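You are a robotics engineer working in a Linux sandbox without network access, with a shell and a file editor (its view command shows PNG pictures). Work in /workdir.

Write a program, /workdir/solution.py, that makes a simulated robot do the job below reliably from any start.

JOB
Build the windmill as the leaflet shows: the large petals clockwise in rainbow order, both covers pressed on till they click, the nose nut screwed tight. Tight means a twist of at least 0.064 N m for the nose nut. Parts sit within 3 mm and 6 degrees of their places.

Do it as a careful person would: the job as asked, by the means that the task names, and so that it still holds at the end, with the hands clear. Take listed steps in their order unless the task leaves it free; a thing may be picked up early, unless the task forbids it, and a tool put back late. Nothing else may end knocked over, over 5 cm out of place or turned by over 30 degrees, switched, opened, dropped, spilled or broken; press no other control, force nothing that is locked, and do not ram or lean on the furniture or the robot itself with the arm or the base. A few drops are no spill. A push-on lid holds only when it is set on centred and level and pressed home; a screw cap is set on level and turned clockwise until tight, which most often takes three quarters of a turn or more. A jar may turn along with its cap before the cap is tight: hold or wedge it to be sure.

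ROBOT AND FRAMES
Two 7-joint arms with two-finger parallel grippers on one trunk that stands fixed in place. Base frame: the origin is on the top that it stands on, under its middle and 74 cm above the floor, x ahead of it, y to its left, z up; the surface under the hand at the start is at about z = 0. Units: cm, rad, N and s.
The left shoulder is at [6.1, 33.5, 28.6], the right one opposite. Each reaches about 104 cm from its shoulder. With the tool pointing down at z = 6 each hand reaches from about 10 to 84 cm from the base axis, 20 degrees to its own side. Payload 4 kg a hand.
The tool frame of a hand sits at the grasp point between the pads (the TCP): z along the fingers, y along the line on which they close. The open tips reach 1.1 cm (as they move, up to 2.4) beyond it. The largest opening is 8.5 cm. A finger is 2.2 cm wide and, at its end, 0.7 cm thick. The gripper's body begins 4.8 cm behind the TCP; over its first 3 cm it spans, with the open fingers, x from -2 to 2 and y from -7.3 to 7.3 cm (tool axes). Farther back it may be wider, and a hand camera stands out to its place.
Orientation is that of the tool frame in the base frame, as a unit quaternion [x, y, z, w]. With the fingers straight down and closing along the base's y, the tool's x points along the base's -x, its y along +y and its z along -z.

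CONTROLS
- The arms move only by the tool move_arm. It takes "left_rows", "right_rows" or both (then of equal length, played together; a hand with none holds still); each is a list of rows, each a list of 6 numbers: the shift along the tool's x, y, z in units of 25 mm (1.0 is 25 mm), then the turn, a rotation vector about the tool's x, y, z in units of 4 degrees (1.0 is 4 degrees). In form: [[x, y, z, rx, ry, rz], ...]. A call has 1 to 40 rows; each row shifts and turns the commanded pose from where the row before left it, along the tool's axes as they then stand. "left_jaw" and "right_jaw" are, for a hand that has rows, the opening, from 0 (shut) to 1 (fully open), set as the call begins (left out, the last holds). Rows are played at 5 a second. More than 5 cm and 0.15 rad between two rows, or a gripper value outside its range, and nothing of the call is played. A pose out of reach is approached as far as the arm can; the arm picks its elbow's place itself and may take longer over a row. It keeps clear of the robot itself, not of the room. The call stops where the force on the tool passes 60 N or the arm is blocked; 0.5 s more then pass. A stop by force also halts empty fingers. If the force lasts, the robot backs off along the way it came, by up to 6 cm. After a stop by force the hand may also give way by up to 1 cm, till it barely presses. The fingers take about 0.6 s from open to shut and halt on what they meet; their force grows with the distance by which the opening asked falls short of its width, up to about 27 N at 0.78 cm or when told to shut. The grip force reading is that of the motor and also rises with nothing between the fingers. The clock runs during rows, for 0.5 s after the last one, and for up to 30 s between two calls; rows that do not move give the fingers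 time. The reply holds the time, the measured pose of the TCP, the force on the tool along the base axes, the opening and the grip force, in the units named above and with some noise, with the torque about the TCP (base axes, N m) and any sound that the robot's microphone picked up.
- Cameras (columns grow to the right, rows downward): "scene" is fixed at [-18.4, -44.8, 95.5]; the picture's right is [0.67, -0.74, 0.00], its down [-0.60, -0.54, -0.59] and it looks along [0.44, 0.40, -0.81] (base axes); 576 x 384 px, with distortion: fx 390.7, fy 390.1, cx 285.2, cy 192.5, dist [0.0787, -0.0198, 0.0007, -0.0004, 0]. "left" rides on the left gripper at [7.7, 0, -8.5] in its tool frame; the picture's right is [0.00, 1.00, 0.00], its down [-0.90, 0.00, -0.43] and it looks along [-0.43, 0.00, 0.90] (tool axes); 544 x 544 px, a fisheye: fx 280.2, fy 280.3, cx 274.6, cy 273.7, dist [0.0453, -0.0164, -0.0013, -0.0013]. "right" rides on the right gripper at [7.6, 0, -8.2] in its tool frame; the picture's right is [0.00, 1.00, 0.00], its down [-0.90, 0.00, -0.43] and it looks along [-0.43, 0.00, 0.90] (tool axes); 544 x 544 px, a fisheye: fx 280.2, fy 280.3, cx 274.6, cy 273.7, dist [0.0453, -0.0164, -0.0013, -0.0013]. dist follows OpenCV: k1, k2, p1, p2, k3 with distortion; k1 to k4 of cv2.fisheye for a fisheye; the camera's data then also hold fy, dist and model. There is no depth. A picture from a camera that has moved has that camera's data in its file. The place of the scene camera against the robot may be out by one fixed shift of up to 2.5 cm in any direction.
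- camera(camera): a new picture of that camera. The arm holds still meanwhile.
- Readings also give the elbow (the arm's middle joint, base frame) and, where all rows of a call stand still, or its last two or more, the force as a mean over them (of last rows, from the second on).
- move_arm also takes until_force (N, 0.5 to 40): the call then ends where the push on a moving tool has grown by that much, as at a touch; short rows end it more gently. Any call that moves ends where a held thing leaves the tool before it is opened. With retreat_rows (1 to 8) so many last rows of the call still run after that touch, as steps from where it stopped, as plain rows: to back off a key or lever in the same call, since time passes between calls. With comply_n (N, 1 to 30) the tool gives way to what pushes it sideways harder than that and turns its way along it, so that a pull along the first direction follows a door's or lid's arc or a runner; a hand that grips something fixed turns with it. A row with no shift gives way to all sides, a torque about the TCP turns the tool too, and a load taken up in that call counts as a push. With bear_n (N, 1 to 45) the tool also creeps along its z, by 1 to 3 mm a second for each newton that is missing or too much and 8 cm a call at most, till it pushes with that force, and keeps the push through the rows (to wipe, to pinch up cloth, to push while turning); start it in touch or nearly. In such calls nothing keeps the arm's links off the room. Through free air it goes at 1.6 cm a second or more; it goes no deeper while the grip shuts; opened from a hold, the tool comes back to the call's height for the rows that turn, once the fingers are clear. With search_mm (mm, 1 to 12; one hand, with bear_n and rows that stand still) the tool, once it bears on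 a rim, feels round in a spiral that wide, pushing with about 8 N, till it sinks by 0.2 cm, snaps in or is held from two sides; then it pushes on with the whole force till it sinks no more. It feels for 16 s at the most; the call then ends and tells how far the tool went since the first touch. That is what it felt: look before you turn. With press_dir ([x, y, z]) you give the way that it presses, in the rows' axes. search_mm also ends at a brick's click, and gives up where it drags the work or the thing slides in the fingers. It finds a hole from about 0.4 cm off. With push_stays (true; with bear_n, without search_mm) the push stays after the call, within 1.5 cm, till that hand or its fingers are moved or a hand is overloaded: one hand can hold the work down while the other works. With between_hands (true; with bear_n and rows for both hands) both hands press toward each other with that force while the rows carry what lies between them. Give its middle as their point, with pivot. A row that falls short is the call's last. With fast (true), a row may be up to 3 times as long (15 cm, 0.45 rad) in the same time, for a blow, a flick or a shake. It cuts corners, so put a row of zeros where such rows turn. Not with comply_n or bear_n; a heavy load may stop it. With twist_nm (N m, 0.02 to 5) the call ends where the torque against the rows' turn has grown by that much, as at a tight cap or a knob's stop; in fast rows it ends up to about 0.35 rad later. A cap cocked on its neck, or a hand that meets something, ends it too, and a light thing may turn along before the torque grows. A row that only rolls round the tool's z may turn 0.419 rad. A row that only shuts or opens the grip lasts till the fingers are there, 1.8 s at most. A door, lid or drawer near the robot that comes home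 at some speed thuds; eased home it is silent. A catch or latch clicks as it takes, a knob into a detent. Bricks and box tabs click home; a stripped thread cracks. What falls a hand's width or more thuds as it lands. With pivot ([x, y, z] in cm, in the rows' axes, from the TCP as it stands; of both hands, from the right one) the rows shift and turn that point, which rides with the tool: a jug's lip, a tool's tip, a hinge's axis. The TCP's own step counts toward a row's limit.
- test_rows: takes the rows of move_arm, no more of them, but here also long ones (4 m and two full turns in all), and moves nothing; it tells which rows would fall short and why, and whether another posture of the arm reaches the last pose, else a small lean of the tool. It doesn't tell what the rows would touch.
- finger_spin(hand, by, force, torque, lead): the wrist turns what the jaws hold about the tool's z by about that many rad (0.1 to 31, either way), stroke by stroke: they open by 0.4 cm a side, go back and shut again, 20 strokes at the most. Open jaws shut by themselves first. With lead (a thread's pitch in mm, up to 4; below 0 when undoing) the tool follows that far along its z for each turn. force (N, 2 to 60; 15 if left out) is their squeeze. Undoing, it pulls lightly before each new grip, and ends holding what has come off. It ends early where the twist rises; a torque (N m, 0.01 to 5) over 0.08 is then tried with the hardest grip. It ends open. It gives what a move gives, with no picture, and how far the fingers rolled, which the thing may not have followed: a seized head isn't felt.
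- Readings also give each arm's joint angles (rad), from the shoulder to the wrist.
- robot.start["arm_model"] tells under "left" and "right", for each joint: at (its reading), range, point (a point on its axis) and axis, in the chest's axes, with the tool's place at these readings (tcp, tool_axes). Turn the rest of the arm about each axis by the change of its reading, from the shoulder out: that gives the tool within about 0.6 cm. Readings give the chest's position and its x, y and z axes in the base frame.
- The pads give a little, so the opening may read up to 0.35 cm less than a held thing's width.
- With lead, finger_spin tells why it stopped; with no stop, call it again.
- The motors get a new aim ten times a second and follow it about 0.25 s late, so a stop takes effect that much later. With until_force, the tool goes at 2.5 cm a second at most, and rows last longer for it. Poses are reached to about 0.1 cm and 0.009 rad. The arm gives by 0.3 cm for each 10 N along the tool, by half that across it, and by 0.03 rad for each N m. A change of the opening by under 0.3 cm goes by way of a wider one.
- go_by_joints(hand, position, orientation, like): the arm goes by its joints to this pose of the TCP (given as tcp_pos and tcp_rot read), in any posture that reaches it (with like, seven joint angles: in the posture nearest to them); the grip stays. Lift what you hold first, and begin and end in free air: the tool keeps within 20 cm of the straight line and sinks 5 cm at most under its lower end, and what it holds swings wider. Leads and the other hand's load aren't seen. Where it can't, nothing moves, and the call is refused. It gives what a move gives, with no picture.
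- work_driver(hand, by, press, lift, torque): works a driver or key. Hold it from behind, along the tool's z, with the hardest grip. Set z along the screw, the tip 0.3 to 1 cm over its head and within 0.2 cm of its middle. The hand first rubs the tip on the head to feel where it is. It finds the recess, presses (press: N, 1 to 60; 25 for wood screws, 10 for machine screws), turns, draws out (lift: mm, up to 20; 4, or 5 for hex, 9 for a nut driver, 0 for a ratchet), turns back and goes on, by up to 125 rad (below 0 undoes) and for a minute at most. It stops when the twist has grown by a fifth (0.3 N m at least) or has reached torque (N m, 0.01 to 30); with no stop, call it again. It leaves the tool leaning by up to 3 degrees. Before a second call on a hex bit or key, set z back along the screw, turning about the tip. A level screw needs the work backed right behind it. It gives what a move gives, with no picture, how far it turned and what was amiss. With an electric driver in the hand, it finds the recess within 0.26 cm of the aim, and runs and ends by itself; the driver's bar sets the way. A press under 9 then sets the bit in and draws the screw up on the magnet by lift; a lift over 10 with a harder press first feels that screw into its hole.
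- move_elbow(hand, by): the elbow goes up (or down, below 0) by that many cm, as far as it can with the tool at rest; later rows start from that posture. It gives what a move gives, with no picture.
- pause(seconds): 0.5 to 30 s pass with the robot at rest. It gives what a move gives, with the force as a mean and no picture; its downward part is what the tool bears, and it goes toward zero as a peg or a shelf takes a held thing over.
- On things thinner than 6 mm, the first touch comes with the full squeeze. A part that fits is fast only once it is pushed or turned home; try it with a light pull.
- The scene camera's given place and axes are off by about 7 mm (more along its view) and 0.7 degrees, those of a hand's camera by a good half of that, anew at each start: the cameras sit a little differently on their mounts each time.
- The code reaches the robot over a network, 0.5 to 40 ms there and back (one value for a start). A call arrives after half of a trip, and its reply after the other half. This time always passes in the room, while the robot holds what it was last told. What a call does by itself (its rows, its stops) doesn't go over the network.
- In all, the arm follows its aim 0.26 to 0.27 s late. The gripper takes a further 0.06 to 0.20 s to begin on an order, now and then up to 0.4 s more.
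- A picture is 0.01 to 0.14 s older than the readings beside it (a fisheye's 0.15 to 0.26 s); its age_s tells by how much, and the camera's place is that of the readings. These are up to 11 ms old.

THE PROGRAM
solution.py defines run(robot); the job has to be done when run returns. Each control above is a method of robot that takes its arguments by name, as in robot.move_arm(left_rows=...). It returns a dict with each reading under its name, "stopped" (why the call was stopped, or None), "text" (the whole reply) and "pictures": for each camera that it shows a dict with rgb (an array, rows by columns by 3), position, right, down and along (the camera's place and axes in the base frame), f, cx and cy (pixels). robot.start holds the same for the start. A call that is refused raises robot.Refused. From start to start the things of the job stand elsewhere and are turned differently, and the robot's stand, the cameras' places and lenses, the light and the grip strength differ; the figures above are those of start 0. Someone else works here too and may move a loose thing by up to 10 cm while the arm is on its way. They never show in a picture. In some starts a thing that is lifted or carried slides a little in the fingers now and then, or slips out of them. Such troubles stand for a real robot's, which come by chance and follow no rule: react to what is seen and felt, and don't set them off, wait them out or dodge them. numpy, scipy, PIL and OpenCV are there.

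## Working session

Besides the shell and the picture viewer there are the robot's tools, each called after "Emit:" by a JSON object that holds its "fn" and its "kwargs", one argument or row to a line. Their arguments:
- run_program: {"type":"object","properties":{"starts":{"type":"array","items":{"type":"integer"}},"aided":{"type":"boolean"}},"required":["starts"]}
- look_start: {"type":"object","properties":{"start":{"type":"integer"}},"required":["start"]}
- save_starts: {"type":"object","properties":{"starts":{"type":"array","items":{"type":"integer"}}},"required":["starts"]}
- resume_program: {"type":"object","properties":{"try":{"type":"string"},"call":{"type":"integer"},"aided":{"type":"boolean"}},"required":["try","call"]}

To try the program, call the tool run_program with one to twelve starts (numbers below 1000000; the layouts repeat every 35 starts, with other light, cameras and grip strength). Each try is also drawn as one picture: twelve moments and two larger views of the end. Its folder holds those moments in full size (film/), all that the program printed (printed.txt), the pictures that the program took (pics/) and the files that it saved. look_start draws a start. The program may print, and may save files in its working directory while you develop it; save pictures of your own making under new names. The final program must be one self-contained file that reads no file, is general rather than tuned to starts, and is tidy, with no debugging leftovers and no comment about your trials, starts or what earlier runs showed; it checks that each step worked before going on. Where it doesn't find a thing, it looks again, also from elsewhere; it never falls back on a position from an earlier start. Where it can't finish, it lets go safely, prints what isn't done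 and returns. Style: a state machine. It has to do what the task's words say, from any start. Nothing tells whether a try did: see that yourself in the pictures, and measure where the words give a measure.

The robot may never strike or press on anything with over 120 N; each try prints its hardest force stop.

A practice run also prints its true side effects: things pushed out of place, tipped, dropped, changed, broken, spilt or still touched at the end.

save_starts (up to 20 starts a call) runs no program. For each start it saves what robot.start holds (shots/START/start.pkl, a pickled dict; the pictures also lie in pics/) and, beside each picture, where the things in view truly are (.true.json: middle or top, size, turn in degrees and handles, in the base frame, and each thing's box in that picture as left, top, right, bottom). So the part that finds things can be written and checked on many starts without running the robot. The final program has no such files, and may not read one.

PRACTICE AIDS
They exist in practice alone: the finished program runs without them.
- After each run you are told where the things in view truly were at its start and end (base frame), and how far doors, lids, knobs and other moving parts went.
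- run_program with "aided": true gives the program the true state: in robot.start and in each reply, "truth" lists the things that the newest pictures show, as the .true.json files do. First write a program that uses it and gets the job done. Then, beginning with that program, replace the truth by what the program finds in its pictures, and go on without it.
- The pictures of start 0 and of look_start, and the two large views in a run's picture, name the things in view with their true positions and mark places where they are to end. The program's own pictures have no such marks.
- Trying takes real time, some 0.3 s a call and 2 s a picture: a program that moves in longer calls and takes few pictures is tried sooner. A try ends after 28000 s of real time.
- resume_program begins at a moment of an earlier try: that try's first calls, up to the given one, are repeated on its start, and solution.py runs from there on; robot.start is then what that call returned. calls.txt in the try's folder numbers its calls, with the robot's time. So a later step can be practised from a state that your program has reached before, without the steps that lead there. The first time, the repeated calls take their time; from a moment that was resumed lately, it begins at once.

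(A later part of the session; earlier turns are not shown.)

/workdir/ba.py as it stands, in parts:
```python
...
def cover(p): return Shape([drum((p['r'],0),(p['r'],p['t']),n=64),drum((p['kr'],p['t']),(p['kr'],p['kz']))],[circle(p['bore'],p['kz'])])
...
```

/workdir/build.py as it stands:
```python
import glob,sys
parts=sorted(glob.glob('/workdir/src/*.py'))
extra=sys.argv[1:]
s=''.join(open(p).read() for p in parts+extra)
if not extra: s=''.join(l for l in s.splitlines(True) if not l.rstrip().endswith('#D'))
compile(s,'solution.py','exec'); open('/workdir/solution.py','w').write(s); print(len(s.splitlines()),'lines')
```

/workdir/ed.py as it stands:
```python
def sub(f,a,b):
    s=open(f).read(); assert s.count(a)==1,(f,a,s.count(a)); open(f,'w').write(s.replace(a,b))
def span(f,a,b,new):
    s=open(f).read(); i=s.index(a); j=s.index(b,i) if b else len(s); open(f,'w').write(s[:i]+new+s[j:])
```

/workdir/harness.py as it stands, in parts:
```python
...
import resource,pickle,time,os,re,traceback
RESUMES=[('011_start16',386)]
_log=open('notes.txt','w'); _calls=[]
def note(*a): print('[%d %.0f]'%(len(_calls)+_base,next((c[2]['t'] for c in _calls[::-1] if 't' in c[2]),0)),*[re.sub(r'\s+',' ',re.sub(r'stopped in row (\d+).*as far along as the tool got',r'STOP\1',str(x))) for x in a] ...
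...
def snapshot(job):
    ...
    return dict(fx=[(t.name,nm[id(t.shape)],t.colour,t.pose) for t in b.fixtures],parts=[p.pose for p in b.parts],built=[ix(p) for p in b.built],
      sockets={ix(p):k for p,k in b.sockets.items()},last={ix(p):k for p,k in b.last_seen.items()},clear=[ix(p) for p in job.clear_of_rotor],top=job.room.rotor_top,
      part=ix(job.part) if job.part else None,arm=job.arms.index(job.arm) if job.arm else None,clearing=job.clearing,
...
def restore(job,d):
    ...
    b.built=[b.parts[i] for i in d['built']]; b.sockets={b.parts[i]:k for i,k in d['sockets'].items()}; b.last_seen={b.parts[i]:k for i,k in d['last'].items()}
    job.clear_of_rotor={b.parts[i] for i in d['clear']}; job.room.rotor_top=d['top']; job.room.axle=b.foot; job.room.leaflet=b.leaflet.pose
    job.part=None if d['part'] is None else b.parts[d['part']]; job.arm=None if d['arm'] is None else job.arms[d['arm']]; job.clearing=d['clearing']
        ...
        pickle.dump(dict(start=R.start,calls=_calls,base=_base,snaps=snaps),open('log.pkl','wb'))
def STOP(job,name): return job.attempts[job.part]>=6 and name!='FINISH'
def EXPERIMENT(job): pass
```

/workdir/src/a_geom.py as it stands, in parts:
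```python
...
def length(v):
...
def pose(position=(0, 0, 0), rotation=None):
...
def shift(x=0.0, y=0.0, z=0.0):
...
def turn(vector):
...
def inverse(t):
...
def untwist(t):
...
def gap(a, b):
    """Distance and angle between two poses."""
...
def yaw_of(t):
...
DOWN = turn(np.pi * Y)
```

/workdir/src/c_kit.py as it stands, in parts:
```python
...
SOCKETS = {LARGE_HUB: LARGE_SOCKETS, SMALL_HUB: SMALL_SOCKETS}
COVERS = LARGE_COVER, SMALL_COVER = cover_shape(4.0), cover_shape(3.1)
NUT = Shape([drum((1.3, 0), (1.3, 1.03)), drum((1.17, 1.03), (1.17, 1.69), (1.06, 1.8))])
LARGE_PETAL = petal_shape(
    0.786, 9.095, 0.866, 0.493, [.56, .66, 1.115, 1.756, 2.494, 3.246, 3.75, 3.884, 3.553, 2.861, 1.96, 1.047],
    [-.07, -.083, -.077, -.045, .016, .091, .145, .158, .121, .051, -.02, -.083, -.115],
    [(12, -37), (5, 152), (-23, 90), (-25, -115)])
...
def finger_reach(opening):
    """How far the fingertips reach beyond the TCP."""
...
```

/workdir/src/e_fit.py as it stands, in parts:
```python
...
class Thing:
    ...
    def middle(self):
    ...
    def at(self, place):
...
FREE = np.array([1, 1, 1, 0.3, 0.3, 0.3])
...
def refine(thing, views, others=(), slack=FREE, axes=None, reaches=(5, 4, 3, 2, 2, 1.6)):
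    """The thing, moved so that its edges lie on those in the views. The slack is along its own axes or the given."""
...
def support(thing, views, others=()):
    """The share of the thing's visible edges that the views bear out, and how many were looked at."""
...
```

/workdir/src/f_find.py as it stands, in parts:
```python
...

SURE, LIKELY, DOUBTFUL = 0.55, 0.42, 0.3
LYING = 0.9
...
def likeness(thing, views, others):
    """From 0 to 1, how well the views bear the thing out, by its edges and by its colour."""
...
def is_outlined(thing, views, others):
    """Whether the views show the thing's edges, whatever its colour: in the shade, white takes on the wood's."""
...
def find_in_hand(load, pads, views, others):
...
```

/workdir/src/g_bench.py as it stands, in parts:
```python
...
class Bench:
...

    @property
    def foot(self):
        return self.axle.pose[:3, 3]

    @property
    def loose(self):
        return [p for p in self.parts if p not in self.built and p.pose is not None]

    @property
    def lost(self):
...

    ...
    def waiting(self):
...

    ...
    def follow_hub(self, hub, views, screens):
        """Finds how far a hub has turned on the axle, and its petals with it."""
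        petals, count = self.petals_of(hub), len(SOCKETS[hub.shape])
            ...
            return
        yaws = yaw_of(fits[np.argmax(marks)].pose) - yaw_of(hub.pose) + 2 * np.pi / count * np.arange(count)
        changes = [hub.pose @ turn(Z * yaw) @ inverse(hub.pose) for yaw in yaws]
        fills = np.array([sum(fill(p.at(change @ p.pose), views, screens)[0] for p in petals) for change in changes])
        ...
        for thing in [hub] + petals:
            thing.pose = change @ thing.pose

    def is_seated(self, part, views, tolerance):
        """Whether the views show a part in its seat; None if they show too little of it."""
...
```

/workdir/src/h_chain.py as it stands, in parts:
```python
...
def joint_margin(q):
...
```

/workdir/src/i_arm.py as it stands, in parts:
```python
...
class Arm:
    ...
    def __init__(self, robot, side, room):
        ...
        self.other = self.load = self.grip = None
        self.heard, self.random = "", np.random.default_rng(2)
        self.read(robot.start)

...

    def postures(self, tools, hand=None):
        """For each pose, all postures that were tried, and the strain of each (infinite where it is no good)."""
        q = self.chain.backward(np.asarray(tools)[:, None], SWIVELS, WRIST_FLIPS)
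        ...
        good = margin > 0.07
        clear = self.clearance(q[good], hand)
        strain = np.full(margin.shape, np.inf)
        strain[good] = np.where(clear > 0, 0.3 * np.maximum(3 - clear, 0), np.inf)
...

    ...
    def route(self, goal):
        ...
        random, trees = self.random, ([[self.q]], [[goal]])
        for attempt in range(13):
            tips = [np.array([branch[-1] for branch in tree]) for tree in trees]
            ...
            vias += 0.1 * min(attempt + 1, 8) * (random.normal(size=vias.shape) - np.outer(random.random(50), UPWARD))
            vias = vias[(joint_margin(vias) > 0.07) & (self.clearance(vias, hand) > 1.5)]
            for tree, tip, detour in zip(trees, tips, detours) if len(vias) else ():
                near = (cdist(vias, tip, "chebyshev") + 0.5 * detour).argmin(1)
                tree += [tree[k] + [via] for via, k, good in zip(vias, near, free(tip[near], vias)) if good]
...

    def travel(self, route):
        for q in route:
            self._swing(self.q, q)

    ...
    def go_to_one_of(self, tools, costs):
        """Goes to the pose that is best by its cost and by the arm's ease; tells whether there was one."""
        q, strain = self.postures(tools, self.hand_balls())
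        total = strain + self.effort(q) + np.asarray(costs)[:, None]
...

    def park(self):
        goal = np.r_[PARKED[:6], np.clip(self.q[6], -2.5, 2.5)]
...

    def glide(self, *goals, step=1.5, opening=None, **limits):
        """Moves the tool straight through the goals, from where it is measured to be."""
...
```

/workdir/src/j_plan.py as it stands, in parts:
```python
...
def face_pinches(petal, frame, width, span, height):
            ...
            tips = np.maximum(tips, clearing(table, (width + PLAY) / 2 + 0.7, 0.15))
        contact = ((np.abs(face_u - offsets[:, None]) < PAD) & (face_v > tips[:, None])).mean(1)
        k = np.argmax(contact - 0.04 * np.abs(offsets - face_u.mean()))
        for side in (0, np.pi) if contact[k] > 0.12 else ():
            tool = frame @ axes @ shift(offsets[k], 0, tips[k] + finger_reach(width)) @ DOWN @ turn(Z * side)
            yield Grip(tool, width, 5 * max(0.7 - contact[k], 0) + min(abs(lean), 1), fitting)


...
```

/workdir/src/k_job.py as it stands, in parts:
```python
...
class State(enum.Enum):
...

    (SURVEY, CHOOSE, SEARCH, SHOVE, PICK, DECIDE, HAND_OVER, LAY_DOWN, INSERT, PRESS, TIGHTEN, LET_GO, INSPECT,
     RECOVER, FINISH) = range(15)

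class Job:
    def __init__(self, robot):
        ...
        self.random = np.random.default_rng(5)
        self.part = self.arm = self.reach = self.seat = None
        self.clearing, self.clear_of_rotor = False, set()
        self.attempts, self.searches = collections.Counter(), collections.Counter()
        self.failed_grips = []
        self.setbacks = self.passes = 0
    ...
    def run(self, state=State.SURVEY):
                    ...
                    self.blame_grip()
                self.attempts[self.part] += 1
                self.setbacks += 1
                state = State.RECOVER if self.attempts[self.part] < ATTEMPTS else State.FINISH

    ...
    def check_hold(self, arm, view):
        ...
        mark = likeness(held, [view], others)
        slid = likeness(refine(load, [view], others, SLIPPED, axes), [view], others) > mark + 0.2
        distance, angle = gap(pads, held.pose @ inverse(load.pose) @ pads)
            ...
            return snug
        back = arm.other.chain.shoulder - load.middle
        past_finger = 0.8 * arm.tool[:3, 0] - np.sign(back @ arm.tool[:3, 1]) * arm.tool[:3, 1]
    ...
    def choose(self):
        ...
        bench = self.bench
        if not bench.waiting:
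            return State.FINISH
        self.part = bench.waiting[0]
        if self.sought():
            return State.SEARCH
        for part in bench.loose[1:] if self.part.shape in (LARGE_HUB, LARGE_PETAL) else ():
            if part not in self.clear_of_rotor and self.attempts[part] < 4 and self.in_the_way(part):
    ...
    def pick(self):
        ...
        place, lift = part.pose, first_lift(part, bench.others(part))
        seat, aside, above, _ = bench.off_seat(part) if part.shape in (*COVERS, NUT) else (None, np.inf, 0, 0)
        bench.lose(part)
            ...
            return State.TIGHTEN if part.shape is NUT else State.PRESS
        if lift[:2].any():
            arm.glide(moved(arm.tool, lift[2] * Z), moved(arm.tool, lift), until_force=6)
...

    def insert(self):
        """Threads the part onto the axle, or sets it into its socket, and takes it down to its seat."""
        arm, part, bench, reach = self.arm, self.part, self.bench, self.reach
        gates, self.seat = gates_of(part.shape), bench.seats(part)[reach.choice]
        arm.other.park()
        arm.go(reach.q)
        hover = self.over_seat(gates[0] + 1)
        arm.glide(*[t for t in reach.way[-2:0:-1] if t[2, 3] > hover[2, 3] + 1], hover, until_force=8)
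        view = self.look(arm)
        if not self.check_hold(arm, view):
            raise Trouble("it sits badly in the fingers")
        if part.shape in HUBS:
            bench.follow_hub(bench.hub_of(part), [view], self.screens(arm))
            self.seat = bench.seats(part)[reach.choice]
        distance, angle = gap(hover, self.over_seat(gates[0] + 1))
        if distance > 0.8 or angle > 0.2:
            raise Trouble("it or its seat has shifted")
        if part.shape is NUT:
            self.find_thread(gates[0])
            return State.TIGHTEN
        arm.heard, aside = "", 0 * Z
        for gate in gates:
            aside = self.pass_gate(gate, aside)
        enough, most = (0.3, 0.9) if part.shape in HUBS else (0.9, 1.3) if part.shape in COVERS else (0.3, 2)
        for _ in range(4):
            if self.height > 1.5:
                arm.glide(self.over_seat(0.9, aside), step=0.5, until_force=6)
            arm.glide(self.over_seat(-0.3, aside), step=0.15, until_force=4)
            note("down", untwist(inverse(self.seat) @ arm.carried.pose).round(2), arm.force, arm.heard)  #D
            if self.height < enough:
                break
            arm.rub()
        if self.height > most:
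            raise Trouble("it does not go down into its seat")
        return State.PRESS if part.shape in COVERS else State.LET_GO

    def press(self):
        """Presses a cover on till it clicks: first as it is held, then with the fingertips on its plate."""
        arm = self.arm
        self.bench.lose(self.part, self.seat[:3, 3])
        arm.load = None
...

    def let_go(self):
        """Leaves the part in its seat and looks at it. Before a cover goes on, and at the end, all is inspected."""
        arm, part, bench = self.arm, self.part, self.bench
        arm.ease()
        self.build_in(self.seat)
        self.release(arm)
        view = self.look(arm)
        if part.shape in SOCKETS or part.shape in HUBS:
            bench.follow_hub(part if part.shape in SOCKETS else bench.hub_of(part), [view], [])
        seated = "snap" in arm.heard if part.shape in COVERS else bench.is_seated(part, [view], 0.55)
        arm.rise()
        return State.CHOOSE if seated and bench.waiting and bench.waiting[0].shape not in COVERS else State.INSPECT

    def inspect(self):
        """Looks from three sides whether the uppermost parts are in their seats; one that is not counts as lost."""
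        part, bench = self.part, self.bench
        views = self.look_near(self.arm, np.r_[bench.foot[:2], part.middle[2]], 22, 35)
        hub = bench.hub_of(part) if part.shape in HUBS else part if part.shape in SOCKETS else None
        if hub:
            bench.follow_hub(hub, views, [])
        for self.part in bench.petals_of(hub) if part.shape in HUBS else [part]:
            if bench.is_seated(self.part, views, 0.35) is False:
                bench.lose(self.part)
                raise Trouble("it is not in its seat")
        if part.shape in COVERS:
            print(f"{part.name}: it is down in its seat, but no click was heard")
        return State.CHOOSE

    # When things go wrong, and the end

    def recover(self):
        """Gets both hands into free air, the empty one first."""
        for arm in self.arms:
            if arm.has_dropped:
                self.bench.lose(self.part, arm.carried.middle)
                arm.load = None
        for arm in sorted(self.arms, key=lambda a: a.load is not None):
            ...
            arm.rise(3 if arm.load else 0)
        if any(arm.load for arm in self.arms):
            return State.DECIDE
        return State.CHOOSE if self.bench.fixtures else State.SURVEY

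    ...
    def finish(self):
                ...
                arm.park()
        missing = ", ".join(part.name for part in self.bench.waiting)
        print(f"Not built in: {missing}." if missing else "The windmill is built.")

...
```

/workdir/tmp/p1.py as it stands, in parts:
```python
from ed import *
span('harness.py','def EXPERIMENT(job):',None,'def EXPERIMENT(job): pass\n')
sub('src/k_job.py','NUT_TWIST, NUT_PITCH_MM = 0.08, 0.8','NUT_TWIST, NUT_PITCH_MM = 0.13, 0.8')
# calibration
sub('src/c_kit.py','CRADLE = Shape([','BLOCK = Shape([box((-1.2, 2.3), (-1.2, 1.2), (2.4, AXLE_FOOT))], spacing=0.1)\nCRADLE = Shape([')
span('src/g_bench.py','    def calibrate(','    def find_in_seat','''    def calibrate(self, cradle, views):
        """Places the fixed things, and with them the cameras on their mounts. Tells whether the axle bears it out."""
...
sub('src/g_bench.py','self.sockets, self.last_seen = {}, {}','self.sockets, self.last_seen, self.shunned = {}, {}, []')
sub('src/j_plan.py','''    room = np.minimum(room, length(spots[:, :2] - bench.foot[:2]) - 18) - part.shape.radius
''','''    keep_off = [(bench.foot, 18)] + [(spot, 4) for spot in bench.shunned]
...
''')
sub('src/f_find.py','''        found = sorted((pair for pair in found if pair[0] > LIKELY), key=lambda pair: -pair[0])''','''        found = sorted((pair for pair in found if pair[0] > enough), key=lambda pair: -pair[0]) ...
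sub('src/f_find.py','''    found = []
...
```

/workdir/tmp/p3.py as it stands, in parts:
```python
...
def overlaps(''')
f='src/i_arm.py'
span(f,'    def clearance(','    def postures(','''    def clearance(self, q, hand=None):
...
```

View /workdir/tmp/v.png

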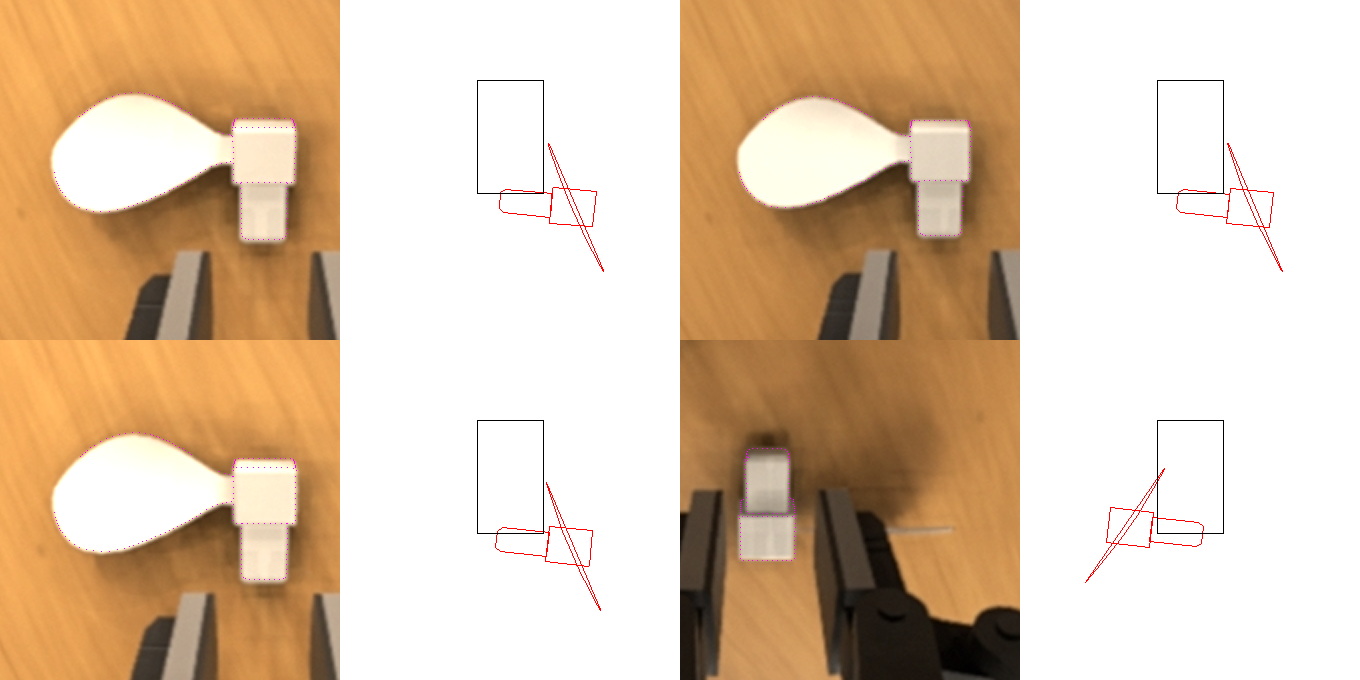

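```bash
cd /workdir && cat > tmp/p2.py <<'EOF'
from ed import *
J='src/k_job.py'
# grips: enough depth
sub('src/j_plan.py','''        contact = ((np.abs(face_u - offsets[:, None]) < PAD) & (face_v > tips[:, None])).mean(1)
        k = np.argmax(contact - 0.04 * np.abs(offsets - face_u.mean()))
        for side in (0, np.pi) if contact[k] > 0.12 else ():
            tool = frame @ axes @ shift(offsets[k], 0, tips[k] + finger_reach(width)) @ DOWN @ turn(Z * side)
            yield Grip(tool, width, 5 * max(0.7 - contact[k], 0) + min(abs(lean), 1), fitting)
''','''        depths = np.where(np.abs(face_u - offsets[:, None]) < PAD, face_v - tips[:, None], 0)
        contact = (depths > 0).mean(1)
        k = np.argmax(contact - 0.04 * np.abs(offsets - face_u.mean()))
        cost = 5 * max(0.7 - contact[k], 0) + 15 * max(0.55 - depths[k].max(), 0) + min(abs(lean), 1)
        for side in (0, np.pi) if contact[k] > 0.12 and depths[k].max() > 0.3 else ():
            tool = frame @ axes @ shift(offsets[k], 0, tips[k] + finger_reach(width)) @ DOWN @ turn(Z * side)
            yield Grip(tool, width, cost, fitting)
''')
# arms
A='src/i_arm.py'
sub(A,'''        self.heard, self.random = "", np.random.default_rng(2)''','''        self.heard, self.came_by, self.random = "", [], np.random.default_rng(2)''')
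sub(A,'''    def postures(self, tools, hand=None):
        """For each pose, all postures that were tried, and the strain of each (infinite where it is no good)."""''','''    def postures(self, tools, hand=None, spare=0.0):
        """For each pose, all postures that were tried, and the strain of each (infinite where it is no good)."""''')
sub(A,'clear = self.clearance(q[good], hand)\n','clear = self.clearance(q[good], hand) - spare\n')
sub(A,'q, strain = self.postures(tools, self.hand_balls())','q, strain = self.postures(tools, self.hand_balls(), spare=1.2)')
sub(A,'for attempt in range(13):','for attempt in range(15):')
sub(A,'''            vias = vias[(joint_margin(vias) > 0.07) & (self.clearance(vias, hand) > 1.5)]
''','''            vias = vias[(joint_margin(vias) > 0.07) & (self.clearance(vias, hand) > 1.5)]
            vias = np.array([*vias, *self.came_by])
''')
sub(A,'''    def travel(self, route):
''','''    def travel(self, route):
        self.came_by = [self.q, *route[:-1]]
''')
span(A,'    def park(self):','    def glide','''    @property
    def parked(self):
        return np.r_[PARKED[:6], np.clip(self.q[6], -2.5, 2.5)]

    def park(self):
        if np.abs(self.q - self.parked).max() > 0.25:
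            self.go(self.parked)

''')
# bench
B='src/g_bench.py'
sub(B,'''        """Finds how far a hub has turned on the axle, and its petals with it."""''','''        """Finds how far a hub has turned on the axle, and its petals with it. Tells whether the hub may be there."""''')
sub(B,'''            return
        yaws = yaw_of(''','''            return max(marks) > DOUBTFUL / 2 or support(hub, views, others)[1] < 100
        yaws = yaw_of(''')
sub(B,'''            thing.pose = change @ thing.pose
''','''            thing.pose = change @ thing.pose
        return True
''')
span(B,'    def is_seated(',None,'''    def is_seated(self, part, views, tolerance, if_hidden):
        """Whether the views show a part in its seat, at most so much too high."""
        others = self.near(part)
        seen = refine(part, views, others, FREE / 3)
        away = (seen.pose - part.pose)[:3, 3]
        note("seated?", part.name, "%.2f" % likeness(seen, views, others), support(seen, views, others)[1], away.round(2), untwist(inverse(part.pose) @ seen.pose)[3:].round(2))  #D
        if support(seen, views, others)[1] < 25:
            return if_hidden
        shown = likeness(seen, views, others) > DOUBTFUL or is_outlined(seen, views, others)
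        return shown and length(away[:2]) < 0.45 and away[2] < tolerance
''')
# job
sub(J,'''    (SURVEY, CHOOSE, SEARCH, SHOVE, PICK, DECIDE, HAND_OVER, LAY_DOWN, INSERT, PRESS, TIGHTEN, LET_GO, INSPECT,
     RECOVER, FINISH) = range(15)''','''    (SURVEY, CHOOSE, SEARCH, SHOVE, PICK, DECIDE, HAND_OVER, LAY_DOWN, INSERT, LOWER, PRESS, TIGHTEN, LET_GO,
     INSPECT, RECOVER, FINISH) = range(16)''')
sub(J,'''        self.clearing, self.clear_of_rotor = False, set()
''','''        self.clearing, self.clear_of_rotor = False, set()
        self.inspection_due, self.clicked = False, set()
''')
sub(J,'''                self.attempts[self.part] += 1
                self.setbacks += 1
''','''                if state in (State.INSERT, State.LOWER, State.PRESS, State.TIGHTEN, State.LET_GO):
                    self.inspection_due = True
                self.attempts[self.part] += 1
                self.setbacks += 1
''')
span(J,'        slid = likeness(refine(load','        back = arm.other.chain','''        rival = find_in_hand(load, pads, [view], others)
        slid = likeness(rival, [view], others) > mark + 0.1 and gap(rival.pose, held.pose)[0] > 0.1
        distance, angle = gap(pads, held.pose @ inverse(load.pose) @ pads)
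        note("hold", np.round([mark, distance, angle], 2), slid, "%.2f" % likeness(rival, [view], others), arm.opening)  #D
        if mark > (CRISP if load.shape is LARGE_PETAL else LIKELY) and distance < 0.25 and angle < 0.14 and not slid:
            arm.load = held.at(inverse(arm.tool) @ held.pose)
            return snug
''')
sub('src/f_find.py','SURE, LIKELY, DOUBTFUL = 0.55, 0.42, 0.3','CRISP, SURE, LIKELY, DOUBTFUL = 0.65, 0.55, 0.42, 0.3')
sub(J,'''        if not bench.waiting:
            return State.FINISH
        self.part = bench.waiting[0]
        if self.sought():
            return State.SEARCH
''','''        self.part = (bench.waiting or bench.parts[-1:])[0]
        if self.sought():
            return State.SEARCH
        if self.inspection_due and bench.built and bench.built[-1] not in self.clicked:
            return State.INSPECT
        self.inspection_due = False
        if not bench.waiting:
            return State.FINISH
''')
span(J,'        seat, aside, above, _ = bench.off_seat(part) if','        if lift[:2].any():','''        seat, aside, above, _ = (None, np.inf, 0, 0) if self.clearing else bench.off_seat(part)
        bench.lose(part)
        self.take(arm, place, held)
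        if aside < 0.4 and -0.5 < above < gates_of(part.shape)[-1] - 0.2 and arm.grip.fitting:
            self.seat, self.aside, arm.heard = seat, 0 * Z, ""
            return State.TIGHTEN if part.shape is NUT else State.LOWER
''')
sub(J,'self.part = self.arm = self.reach = self.seat = None','self.part = self.arm = self.reach = self.seat = self.aside = None')
span(J,'    def insert(self):','    def press(','''    def insert(self):
        """Threads the part onto the axle, or sets it into its socket."""
        arm, part, bench, reach = self.arm, self.part, self.bench, self.reach
        gates, self.seat = gates_of(part.shape), bench.seats(part)[reach.choice]
        arm.other.park()
        arm.go(reach.q)
        hover = self.over_seat(gates[0] + 1)
        for way in ([], [t for t in reach.way[-2:0:-1] if t[2, 3] > hover[2, 3] + 1] + [hover]):
            if way:
                arm.glide(*way, until_force=8)
            view = self.look(arm)
            if not self.check_hold(arm, view):
                raise Trouble("it sits badly in the fingers")
            if way and part.shape in HUBS and not bench.follow_hub(bench.hub_of(part), [view], self.screens(arm)):
                raise Trouble("its hub is not seen on the axle")
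            self.seat = bench.seats(part)[reach.choice]
            distance, angle = gap(hover, self.over_seat(gates[0] + 1))
            if distance > 0.8 or angle > 0.2:
                raise Trouble("it or its seat has shifted")
        if part.shape is NUT:
            self.find_thread(gates[0])
            return State.TIGHTEN
        arm.heard, self.aside = "", 0 * Z
        for gate in gates:
            self.aside = self.pass_gate(gate, self.aside)
        return State.LOWER

    def lower(self):
        """Takes the part down to its seat. If it sticks, the grip is loosened so that it can right itself.

        A part that stays stuck is let go: pulling it out would lift what it is wedged in."""
        arm, is_cover = self.arm, self.part.shape in COVERS
        for attempt in range(5):
            if self.height > 1.5:
                arm.glide(self.over_seat(0.9, self.aside), step=0.5, until_force=6)
            reply = arm.glide(self.over_seat(-0.8, self.aside), step=0.15, until_force=4)
            note("down", untwist(inverse(self.seat) @ arm.carried.pose).round(2), arm.force, arm.heard)  #D
            if not attempt and not reply["stopped"] and not is_cover:
                raise Trouble("there is nothing for it to rest on")
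            if self.height < (0.9 if is_cover else 0.3):
                break
            if attempt == 1 and not is_cover:
                arm.set_opening(arm.opening - 0.2)
            arm.rub()
        return State.PRESS if is_cover and self.height < 1.3 else State.LET_GO

''')
span(J,'    def let_go(self):','    # When things go wrong','''    def let_go(self):
        """Leaves the part in its seat and looks at it. Before a cover goes on, and at the end, all is inspected."""
        arm, part, bench = self.arm, self.part, self.bench
        arm.ease()
        self.build_in(self.seat)
        self.release(arm)
        view = self.look(arm)
        if part.shape in SOCKETS or part.shape in HUBS:
            bench.follow_hub(part if part.shape in SOCKETS else bench.hub_of(part), [view], [])
        if part.shape in COVERS and "snap" in arm.heard:
            self.clicked.add(part)
        elif part.shape in COVERS or not bench.is_seated(part, [view], 0.55, if_hidden=False):
            self.inspection_due = True
        if not bench.waiting or bench.waiting[0].shape in COVERS:
            self.inspection_due = True
        arm.rise()
        return State.CHOOSE

    def inspect(self):
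        """Looks from three sides whether the uppermost parts are in their seats.

        Those that are not count as lost, and what lies under them is inspected next."""
        bench, top = self.bench, self.bench.built[-1]
        views = self.look_near(self.arm, np.r_[bench.foot[:2], top.middle[2]], 22, 35)
        hub = bench.hub_of(top) if top.shape in HUBS else top if top.shape in SOCKETS else None
        if hub:
            bench.follow_hub(hub, views, [])
        for self.part in [p for p in (bench.petals_of(hub) if top.shape in HUBS else [top])
                          if not bench.is_seated(p, views, 0.35, if_hidden=True)]:
            bench.lose(self.part)
        if self.part.pose is None:
            raise Trouble("it is not in its seat")
        self.inspection_due = False
        return State.CHOOSE

''')
sub(J,'''        if any(arm.load for arm in self.arms):
            return State.DECIDE
''','''        if not all(arm.route(arm.parked) for arm in self.arms):
            for arm in self.arms * 2:
                with contextlib.suppress(Trouble):
                    arm.park()
        if any(arm.load for arm in self.arms):
            return State.DECIDE
''')
sub(J,'''        missing = ", ".join(part.name for part in self.bench.waiting)
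''','''        for cover in self.bench.built:
            if cover.shape in COVERS and cover not in self.clicked:
                print(f"The {cover.name} is down in its seat, but no click was heard.")
        missing = ", ".join(part.name for part in self.bench.waiting)
''')
H='harness.py'
sub(H,"top=job.room.rotor_top,","top=job.room.rotor_top,due=job.inspection_due,clicked=[ix(p) for p in job.clicked],")
sub(H,"job.room.rotor_top=d['top'];","job.room.rotor_top=d['top']; job.inspection_due=d.get('due',False); job.clicked={b.parts[i] for i in d.get('clicked',[])};")
EOF
PYTHONPATH=. python3 tmp/p2.py && python3 build.py harness.py && grep -h "seated?" runs/01[456]*/notes.txt | grep -v "0\.[01][0-9] [0-9]* \[" | awk '{print}' > tmp/seated.txt; python3 - <<'EOF'
import re,glob,collections,numpy as np
R=collections.defaultdict(list)
for d in sorted(glob.glob('/workdir/runs/01[456]*')):
    if '016_start2' in d or '015_start13' in d: continue
    insp=False
    for l in open(d+'/notes.txt'):
        t=l.split()
        if len(t)>2 and t[2]=='INSPECT': insp=True
        if len(t)>2 and t[2] in('PLAN','INSERT'): insp=False
        if len(t)>2 and t[2]=='seated?':
            s=l.split('seated? ')[1]; nm=re.match(r'[a-z ]+',s).group().strip(); s=re.sub(r'^[a-z ]+(\d )?','',s); v=[float(x) for x in re.findall(r'-?\d+\.?\d*',s)]
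            nm='L petal' if 'petal' in nm and 'small' not in nm else nm
            R[nm,insp].append([v[0],v[1],np.hypot(v[2],v[3]),v[4]])
for k,v in sorted(R.items()): v=np.array(v); print(k,len(v),'like min/med',v[:,0].min(),np.median(v[:,0]).round(2),'n min',v[:,1].min(),'aside max',v[:,2].max().round(2),'z',v[:,3].min(),np.median(v[:,3]).round(2),v[:,3].max())
EOF
```

```text
2653 lines
('L petal', False) 69 like min/med 0.73 0.9 n min 56.0 aside max 0.18 z -0.21 0.0 0.2
('L petal', True) 66 like min/med 0.77 0.85 n min 547.0 aside max 0.17 z -0.02 0.05 0.09
('collar', False) 14 like min/med 0.59 0.83 n min 26.0 aside max 0.08 z -0.18 -0.03 0.03
('large hub', False) 13 like min/med 0.58 0.81 n min 611.0 aside max 0.09 z 0.06 0.1 0.14
('nose nut', False) 10 like min/med 0.6 0.66 n min 143.0 aside max 0.18 z 0.08 0.36 0.49
('nose nut', True) 10 like min/med 0.58 0.62 n min 444.0 aside max 0.06 z -0.12 -0.02 0.02
('small hub', False) 11 like min/med 0.67 0.74 n min 443.0 aside max 0.15 z -0.16 -0.12 -0.02
('small petal', False) 33 like min/med 0.83 0.9 n min 87.0 aside max 0.18 z -0.04 0.16 0.4
('small petal', True) 33 like min/med 0.81 0.87 n min 374.0 aside max 0.14 z -0.0 0.06 0.08
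```

```bash
cd /workdir && cat > tmp/p3.py <<'EOF'
from ed import *
sub('src/g_bench.py','''        shown = likeness(seen, views, others) > DOUBTFUL or is_outlined(seen, views, others)
        return shown and length(away[:2]) < 0.45 and away[2] < tolerance
''','''        return likeness(seen, views, others) > DOUBTFUL and length(away[:2]) < 0.45 and -0.5 < away[2] < tolerance
''')
sub('src/k_job.py','views, 0.35, if_hidden=True','views, 0.28, if_hidden=True')
H='harness.py'
span(H,'RESUMES=','\n_log',"RESUMES=[('016_start2',177)]")
span(H,'def STOP(',None,'''def STOP(job,name): return job.attempts[job.part]>=6 and name!='FINISH' or len(job.bench.built)>=3 and name=='PICK'
def EXPERIMENT(job):
    inner=job.check_hold
    def check_hold(arm,view): return True if not job.attempts[job.part] and job.part.name=='red petal' else inner(arm,view)
    job.check_hold=check_hold
''')
EOF
PYTHONPATH=. python3 tmp/p3.py && python3 build.py harness.py && python3 -c "
import pickle
o=pickle.load(open('runs/016_start2/log.pkl','rb')); print([(k,v[0]) for k,v in o['snaps'].items() if 150<k<260])"; sed -n 175,179p runs/016_start2/calls.txt | cut -c1-100
```

```text
2655 lines
[(160, 'CHOOSE'), (177, 'DECIDE'), (244, 'DECIDE')]
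175 334.6 s move_arm
176 335.9 s move_arm
177 337.3 s move_arm
178 338.3 s pause
179 338.3 s camera
```

Emit:
{"fn": "resume_program", "kwargs": {
  "try": "016_start2",
  "call": 177
}}

```text
start 2: the program ran to its end; ended at 513 s after 125 calls; force stops 0; side effects: none; picture: runs/017_start2/film.png
truly, at the start (base frame, cm): axle collar middle [29.9, 22.9, 0.7], turned -13.0 degrees; large hub middle [20.6, 29.6, 2.0], turned 165.0 degrees; large petal middle [23.3, -6.0, 1.2], turned -83.0 degrees; large petal middle [16.5, -61.2, 1.2], turned 9.0 degrees; large petal middle [41.9, -36.6, 2.9], turned -90.0 degrees; large petal middle [45.2, 2.6, 1.4], turned 54.0 degrees; large petal middle [33.4, -36.6, 2.9], turned -90.0 degrees; large petal middle [40.9, 22.6, 1.2], turned 108.0 degrees; small hub middle [45.0, -57.5, 2.0], turned 34.0 degrees; small petal middle [68.1, -27.2, 1.4], turned -4.0 degrees; small petal middle [36.3, -22.8, 1.4], turned -157.0 degrees; small petal middle [58.7, -22.9, 1.4], turned -17.0 degrees; large hub cover middle [43.3, 37.0, 0.8], turned -155.0 degrees; small hub cover middle [25.7, -49.3, 0.8], turned -168.0 degrees; nose nut middle [15.0, -14.5, 0.9], turned 37.0 degrees; leaflet middle [64.4, 12.5, 13.3], turned -92.0 degrees
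truly, at the end (base frame, cm): large hub middle [34.0, -13.0, 6.0], turned -167.0 degrees; large petal middle [36.3, -5.6, 6.2], turned 73.0 degrees; large petal middle [16.5, -61.2, 1.2], turned 9.0 degrees; large petal middle [41.9, -36.6, 2.9], turned -90.0 degrees; large petal middle [25.9, 17.1, 1.2], turned -60.0 degrees; large petal middle [33.4, -36.6, 2.9], turned -90.0 degrees; large petal middle [40.9, 22.6, 1.2], turned 108.0 degrees; small hub middle [45.0, -57.5, 2.0], turned 34.0 degrees; small petal middle [68.1, -27.2, 1.4], turned -4.0 degrees; small petal middle [59.1, -37.0, 1.4], turned 151.0 degrees; small petal middle [58.7, -22.9, 1.4], turned -17.0 degrees; large hub cover middle [43.3, 37.0, 0.8], turned -155.0 degrees; small hub cover middle [25.7, -49.3, 0.8], turned -168.0 degrees; nose nut middle [15.0, -14.5, 0.9], turned 37.0 degrees; windmill stick middle [47.1, -13.0, 8.0], turned -90.0 degrees; leaflet middle [64.4, 12.5, 13.3], turned -92.0 degrees
red petal: it does not go in
```

```bash
cd /workdir && cut -c1-130 runs/017_start2/notes.txt
```

```text
[179 341] INSERT
[186 353] hub 0.82 0.002 [0 0 0 0 0 0]
[191 358] gate 1.71 [0. 0.] STOP5 [ 0.02 0.02 1.73 -0. 0. 0. ]
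[196 363] gate 1.71 [0. 0.] STOP5 [ 0.05 0.03 1.71 -0. 0. 0. ]
[201 368] gate 1.71 [0.14 0. ] STOP5 [ 0.15 0.17 1.68 0. 0. -0.01]
[206 373] gate 1.71 [-0.07 0.12] STOP5 [-0.06 0.07 1.74 0. 0. 0. ]
[211 377] gate 1.71 [-0.07 -0.12] STOP5 [ 0.1 -0.06 1.69 0. 0. -0. ]
[213 380] gate 1.71 [ 0.07 -0.12] STOP5 [ 0.15 -0.14 1.66 -0. -0. -0. ]
[215 382] gate 1.71 [0.07 0.12] STOP5 [-0.01 0.23 1.74 -0. -0. -0. ]
[220 387] gate 1.71 [-0.14 0. ] STOP5 [ 0.01 -0.04 1.73 -0. 0. -0. ]
[224 391] gate 1.71 [0.28 0. ] STOP5 [ 0.22 0.24 1.68 0. -0. -0. ]
[227 394] gate 1.71 [-0.14 0.24] STOP4 [-0.2 0.05 1.75 0. -0. 0. ]
[229 396] gate 1.71 [-0.14 -0.24] STOP4 [ 0.1 -0.27 1.67 0. 0. 0. ]
[234 401] gate 1.71 [ 0.14 -0.24] STOP5 [ 0.33 -0.11 1.5 0. 0. -0.01]
[237 404] gate 1.71 [0.14 0.24] STOP4 [-0.02 0.31 1.9 0. 0. 0. ]
[242 409] gate 1.8 [-0.28 0. ] STOP5 [-0.12 -0.26 1.75 0. 0. 0. ]
[242 409] TROUBLE it does not go in
[242 409] RECOVER
[246 413] hold [0.52 0.12 0.07] True 0.95 1.2
[250 426] find_hold 2 0.72 [-0.21 0.01 0.04 -0.01 0.3 -0.01]
[250 426] HAND_OVER
[250 426] LAY_DOWN
[253 437] rest True [-0.02 -0.12 -0.01 0. -0. 0. ]
[257 441] INSPECT
[269 462] hub 0.7 -0.04 [0 0 0 0 0 0]
[269 462] seated? large hub 0.71 2931 [-0.07 0.03 -0.01] [-0. -0. -0.]
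[269 462] PLAN red petal  right cost 3.3 w 1.17 dir [-0. -0. 1.] [ 56. -49. 1.]
[277 477] confirm 0.88 433 0.89 [ 0.07 -0.05 -0.01 -0. 0. -0.01]
[281 482] shut 1.21 of 1.17
[285 486] hold [0.86 0.04 0.01] False 0.88 1.21
[285 486] INSERT
[289 493] hold [0.85 0.02 0.01] False 0.88 1.21
[292 499] hold [0.86 0.01 0. ] False 0.88 1.21
[292 499] hub 0.76 -0.005 [0 0 0 0 0 0]
[295 503] gate 1.71 [0. 0.] None [ 0. 0.08 1.22 -0. 0. 0. ]
[295 503] LOWER
[296 506] down [ 0.07 0.01 -0.02 0. -0. -0. ] [ 0.3 -0.4 0.7] 
[300 510] hub 0.72 -0.001 [1. 0. 0. 0. 0. 0.]
[300 510] seated? red petal 0.93 215 [ 0.01 0.02 -0.04] [ 0. 0.07 -0.01]
[302 513] PLAN orange petal  right cost 6.4 w 1.17 dir [ 0.59 -0. 0.81] [ 17. -61. 1.]
[302 513] stop
[302 513] real 181 cpu 14 MB 278
```

```bash
cd /workdir && cat > tmp/p4.py <<'EOF'
from ed import *
H='harness.py'
span(H,'def EXPERIMENT(',None,'''def EXPERIMENT(job):
    inner=job.check_hold; done=[]
    def check_hold(arm,view):
        if job.attempts[job.part] or job.part.name!='red petal' or len(job.bench.built)>2: return inner(arm,view)
        if not done:
            done.append(inner(arm,view)); arm.load.pose=arm.load.pose@shift(z=-1.71)@turn(Y*-.17)@shift(z=1.71)
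        return True
    job.check_hold=check_hold
''')
EOF
PYTHONPATH=. python3 tmp/p4.py && python3 build.py harness.py
```

```text
2659 lines
```

Emit:
{"fn": "resume_program", "kwargs": {
  "try": "016_start2",
  "call": 177
}}

```text
start 2: the program ran to its end; ended at 500 s after 80 calls; force stops 0; side effects: none; picture: runs/018_start2/film.png
truly, at the start (base frame, cm): axle collar middle [29.9, 22.9, 0.7], turned -13.0 degrees; large hub middle [20.6, 29.6, 2.0], turned 165.0 degrees; large petal middle [23.3, -6.0, 1.2], turned -83.0 degrees; large petal middle [16.5, -61.2, 1.2], turned 9.0 degrees; large petal middle [41.9, -36.6, 2.9], turned -90.0 degrees; large petal middle [45.2, 2.6, 1.4], turned 54.0 degrees; large petal middle [33.4, -36.6, 2.9], turned -90.0 degrees; large petal middle [40.9, 22.6, 1.2], turned 108.0 degrees; small hub middle [45.0, -57.5, 2.0], turned 34.0 degrees; small petal middle [68.1, -27.2, 1.4], turned -4.0 degrees; small petal middle [36.3, -22.8, 1.4], turned -157.0 degrees; small petal middle [58.7, -22.9, 1.4], turned -17.0 degrees; large hub cover middle [43.3, 37.0, 0.8], turned -155.0 degrees; small hub cover middle [25.7, -49.3, 0.8], turned -168.0 degrees; nose nut middle [15.0, -14.5, 0.9], turned 37.0 degrees; leaflet middle [64.4, 12.5, 13.3], turned -92.0 degrees
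truly, at the end (base frame, cm): large hub middle [34.0, -13.0, 6.0], turned -163.0 degrees; large petal middle [39.6, -18.5, 6.2], turned -43.0 degrees; large petal middle [16.5, -61.2, 1.2], turned 9.0 degrees; large petal middle [41.9, -36.6, 2.9], turned -90.0 degrees; large petal middle [25.9, 17.1, 1.2], turned -60.0 degrees; large petal middle [33.4, -36.6, 2.9], turned -90.0 degrees; large petal middle [40.9, 22.6, 1.2], turned 108.0 degrees; small hub middle [45.0, -57.5, 2.0], turned 34.0 degrees; small petal middle [68.1, -27.2, 1.4], turned -4.0 degrees; small petal middle [59.1, -37.0, 1.4], turned 151.0 degrees; small petal middle [58.7, -22.9, 1.4], turned -17.0 degrees; large hub cover middle [43.3, 37.0, 0.8], turned -155.0 degrees; small hub cover middle [25.7, -49.3, 0.8], turned -168.0 degrees; nose nut middle [15.0, -14.5, 0.9], turned 37.0 degrees; windmill stick middle [47.1, -13.0, 8.0], turned -90.0 degrees; leaflet middle [64.4, 12.5, 13.3], turned -92.0 degrees
red petal: it has met something above the table
```

```bash
cd /workdir && cut -c1-130 runs/018_start2/notes.txt
```

```text
[179 341] hold [0.53 0.14 0.04] True 0.95 1.2
[187 358] find_hold 2 0.86 [-0.2 0.02 0.11 0. 0.28 -0.01]
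[187 358] HAND_OVER
[187 358] LAY_DOWN
[193 373] rest True [-0.2 -0.67 0.82 -0. -0. -0. ]
[193 373] TROUBLE it has met something above the table
[193 373] RECOVER
[197 377] hold [0.62 0.07 0.03] True 0.96 1.2
[205 396] find_hold 2 0.81 [-0.3 0.01 0.35 0. 0.14 0.02]
[205 396] HAND_OVER
[205 396] LAY_DOWN
[212 413] rest True [-0.09 -0.08 0.28 0.01 -0. 0. ]
[216 417] SEARCH
[225 438] in seat? [0. 0. 0. 0. 0. 0.]
[225 438] found red petal [ 55.843 -49.02 1.15 ] 0.68
[225 438] PLAN red petal  right cost 3.6 w 1.17 dir [ 0.21 -0. 0.98] [ 56. -49. 1.]
[233 460] confirm 0.93 430 0.92 [-0.01 -0. -0.01 0. -0. -0. ]
[238 466] shut 1.22 of 1.17
[242 470] hold [0.89 0.06 0.01] False 0.90 1.22
[242 470] INSERT
[247 484] hold [0.92 0.01 0.01] False 0.92 1.22
[250 490] hold [0.92 0.01 0. ] False 0.92 1.22
[250 490] hub 0.72 0.006 [0 0 0 0 0 0]
[252 493] gate 1.71 [0. 0.] None [-0.05 -0.08 1.28 -0. 0. -0.01]
[252 493] LOWER
[253 496] down [-0.06 -0.01 -0.06 -0. 0. 0. ] [-0.7 0.7 0.6] 
[257 500] hub 0.68 0.016 [1. 0. 0. 0. 0.1 0. ]
[257 500] seated? red petal 0.94 220 [-0.01 -0.06 -0.02] [ 0. 0.08 -0.01]
[257 500] PLAN orange petal  right cost 20.7 w 1.17 dir [-0.95 -0. 0.31] [ 17. -61. 1.]
[257 500] stop
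[257 500] real 164 cpu 24 MB 350
```

```bash
cd /workdir && cat > tmp/p4.py <<'EOF'
from ed import *
H='harness.py'
span(H,'def EXPERIMENT(',None,'''def EXPERIMENT(job):
    inner=job.pass_gate; done=[]
    def pass_gate(gate,centre):
        if job.part not in done:
            done.append(job.part); arm=job.arm; tilt=(-.17,.17,.25)[len(done)-1]; note('INJECT',tilt)
            arm.load.pose=arm.load.pose@shift(z=-1.71)@turn(arm.load.pose[1,:3]*tilt)@shift(z=1.71)
        return inner(gate,centre)
    job.pass_gate=pass_gate
''')
sub(H,'len(job.bench.built)>=3','len(job.bench.built)>=5')
EOF
PYTHONPATH=. python3 tmp/p4.py && python3 build.py harness.py
```

```text
2659 lines
```

Emit:
{"fn": "resume_program", "kwargs": {
  "try": "016_start2",
  "call": 177
}}

```text
start 2: the program ran to its end; ended at 856 s after 312 calls; force stops 0; side effects: none; picture: runs/019_start2/film.png
truly, at the start (base frame, cm): axle collar middle [29.9, 22.9, 0.7], turned -13.0 degrees; large hub middle [20.6, 29.6, 2.0], turned 165.0 degrees; large petal middle [23.3, -6.0, 1.2], turned -83.0 degrees; large petal middle [16.5, -61.2, 1.2], turned 9.0 degrees; large petal middle [41.9, -36.6, 2.9], turned -90.0 degrees; large petal middle [45.2, 2.6, 1.4], turned 54.0 degrees; large petal middle [33.4, -36.6, 2.9], turned -90.0 degrees; large petal middle [40.9, 22.6, 1.2], turned 108.0 degrees; small hub middle [45.0, -57.5, 2.0], turned 34.0 degrees; small petal middle [68.1, -27.2, 1.4], turned -4.0 degrees; small petal middle [36.3, -22.8, 1.4], turned -157.0 degrees; small petal middle [58.7, -22.9, 1.4], turned -17.0 degrees; large hub cover middle [43.3, 37.0, 0.8], turned -155.0 degrees; small hub cover middle [25.7, -49.3, 0.8], turned -168.0 degrees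; nose nut middle [15.0, -14.5, 0.9], turned 37.0 degrees; leaflet middle [64.4, 12.5, 13.3], turned -92.0 degrees
truly, at the end (base frame, cm): large hub middle [34.1, -13.0, 6.0], turned -164.0 degrees; large petal middle [39.6, -18.5, 6.3], turned -44.0 degrees; large petal middle [32.0, -20.5, 6.2], turned -104.0 degrees; large petal middle [26.4, -14.9, 6.7], turned -164.0 degrees; large petal middle [33.4, -36.6, 2.9], turned -90.0 degrees; small hub middle [45.0, -57.5, 2.0], turned 34.0 degrees; small petal middle [68.1, -27.2, 1.4], turned -4.0 degrees; small petal middle [59.1, -37.0, 1.4], turned 151.0 degrees; small petal middle [58.7, -22.9, 1.4], turned -17.0 degrees; small hub cover middle [25.7, -49.3, 0.8], turned -168.0 degrees; nose nut middle [15.0, -14.5, 0.9], turned 37.0 degrees; windmill stick middle [47.1, -13.0, 8.0], turned -90.0 degrees; leaflet middle [64.4, 12.5, 13.3], turned -92.0 degrees
orange petal: it is not in its seat
```

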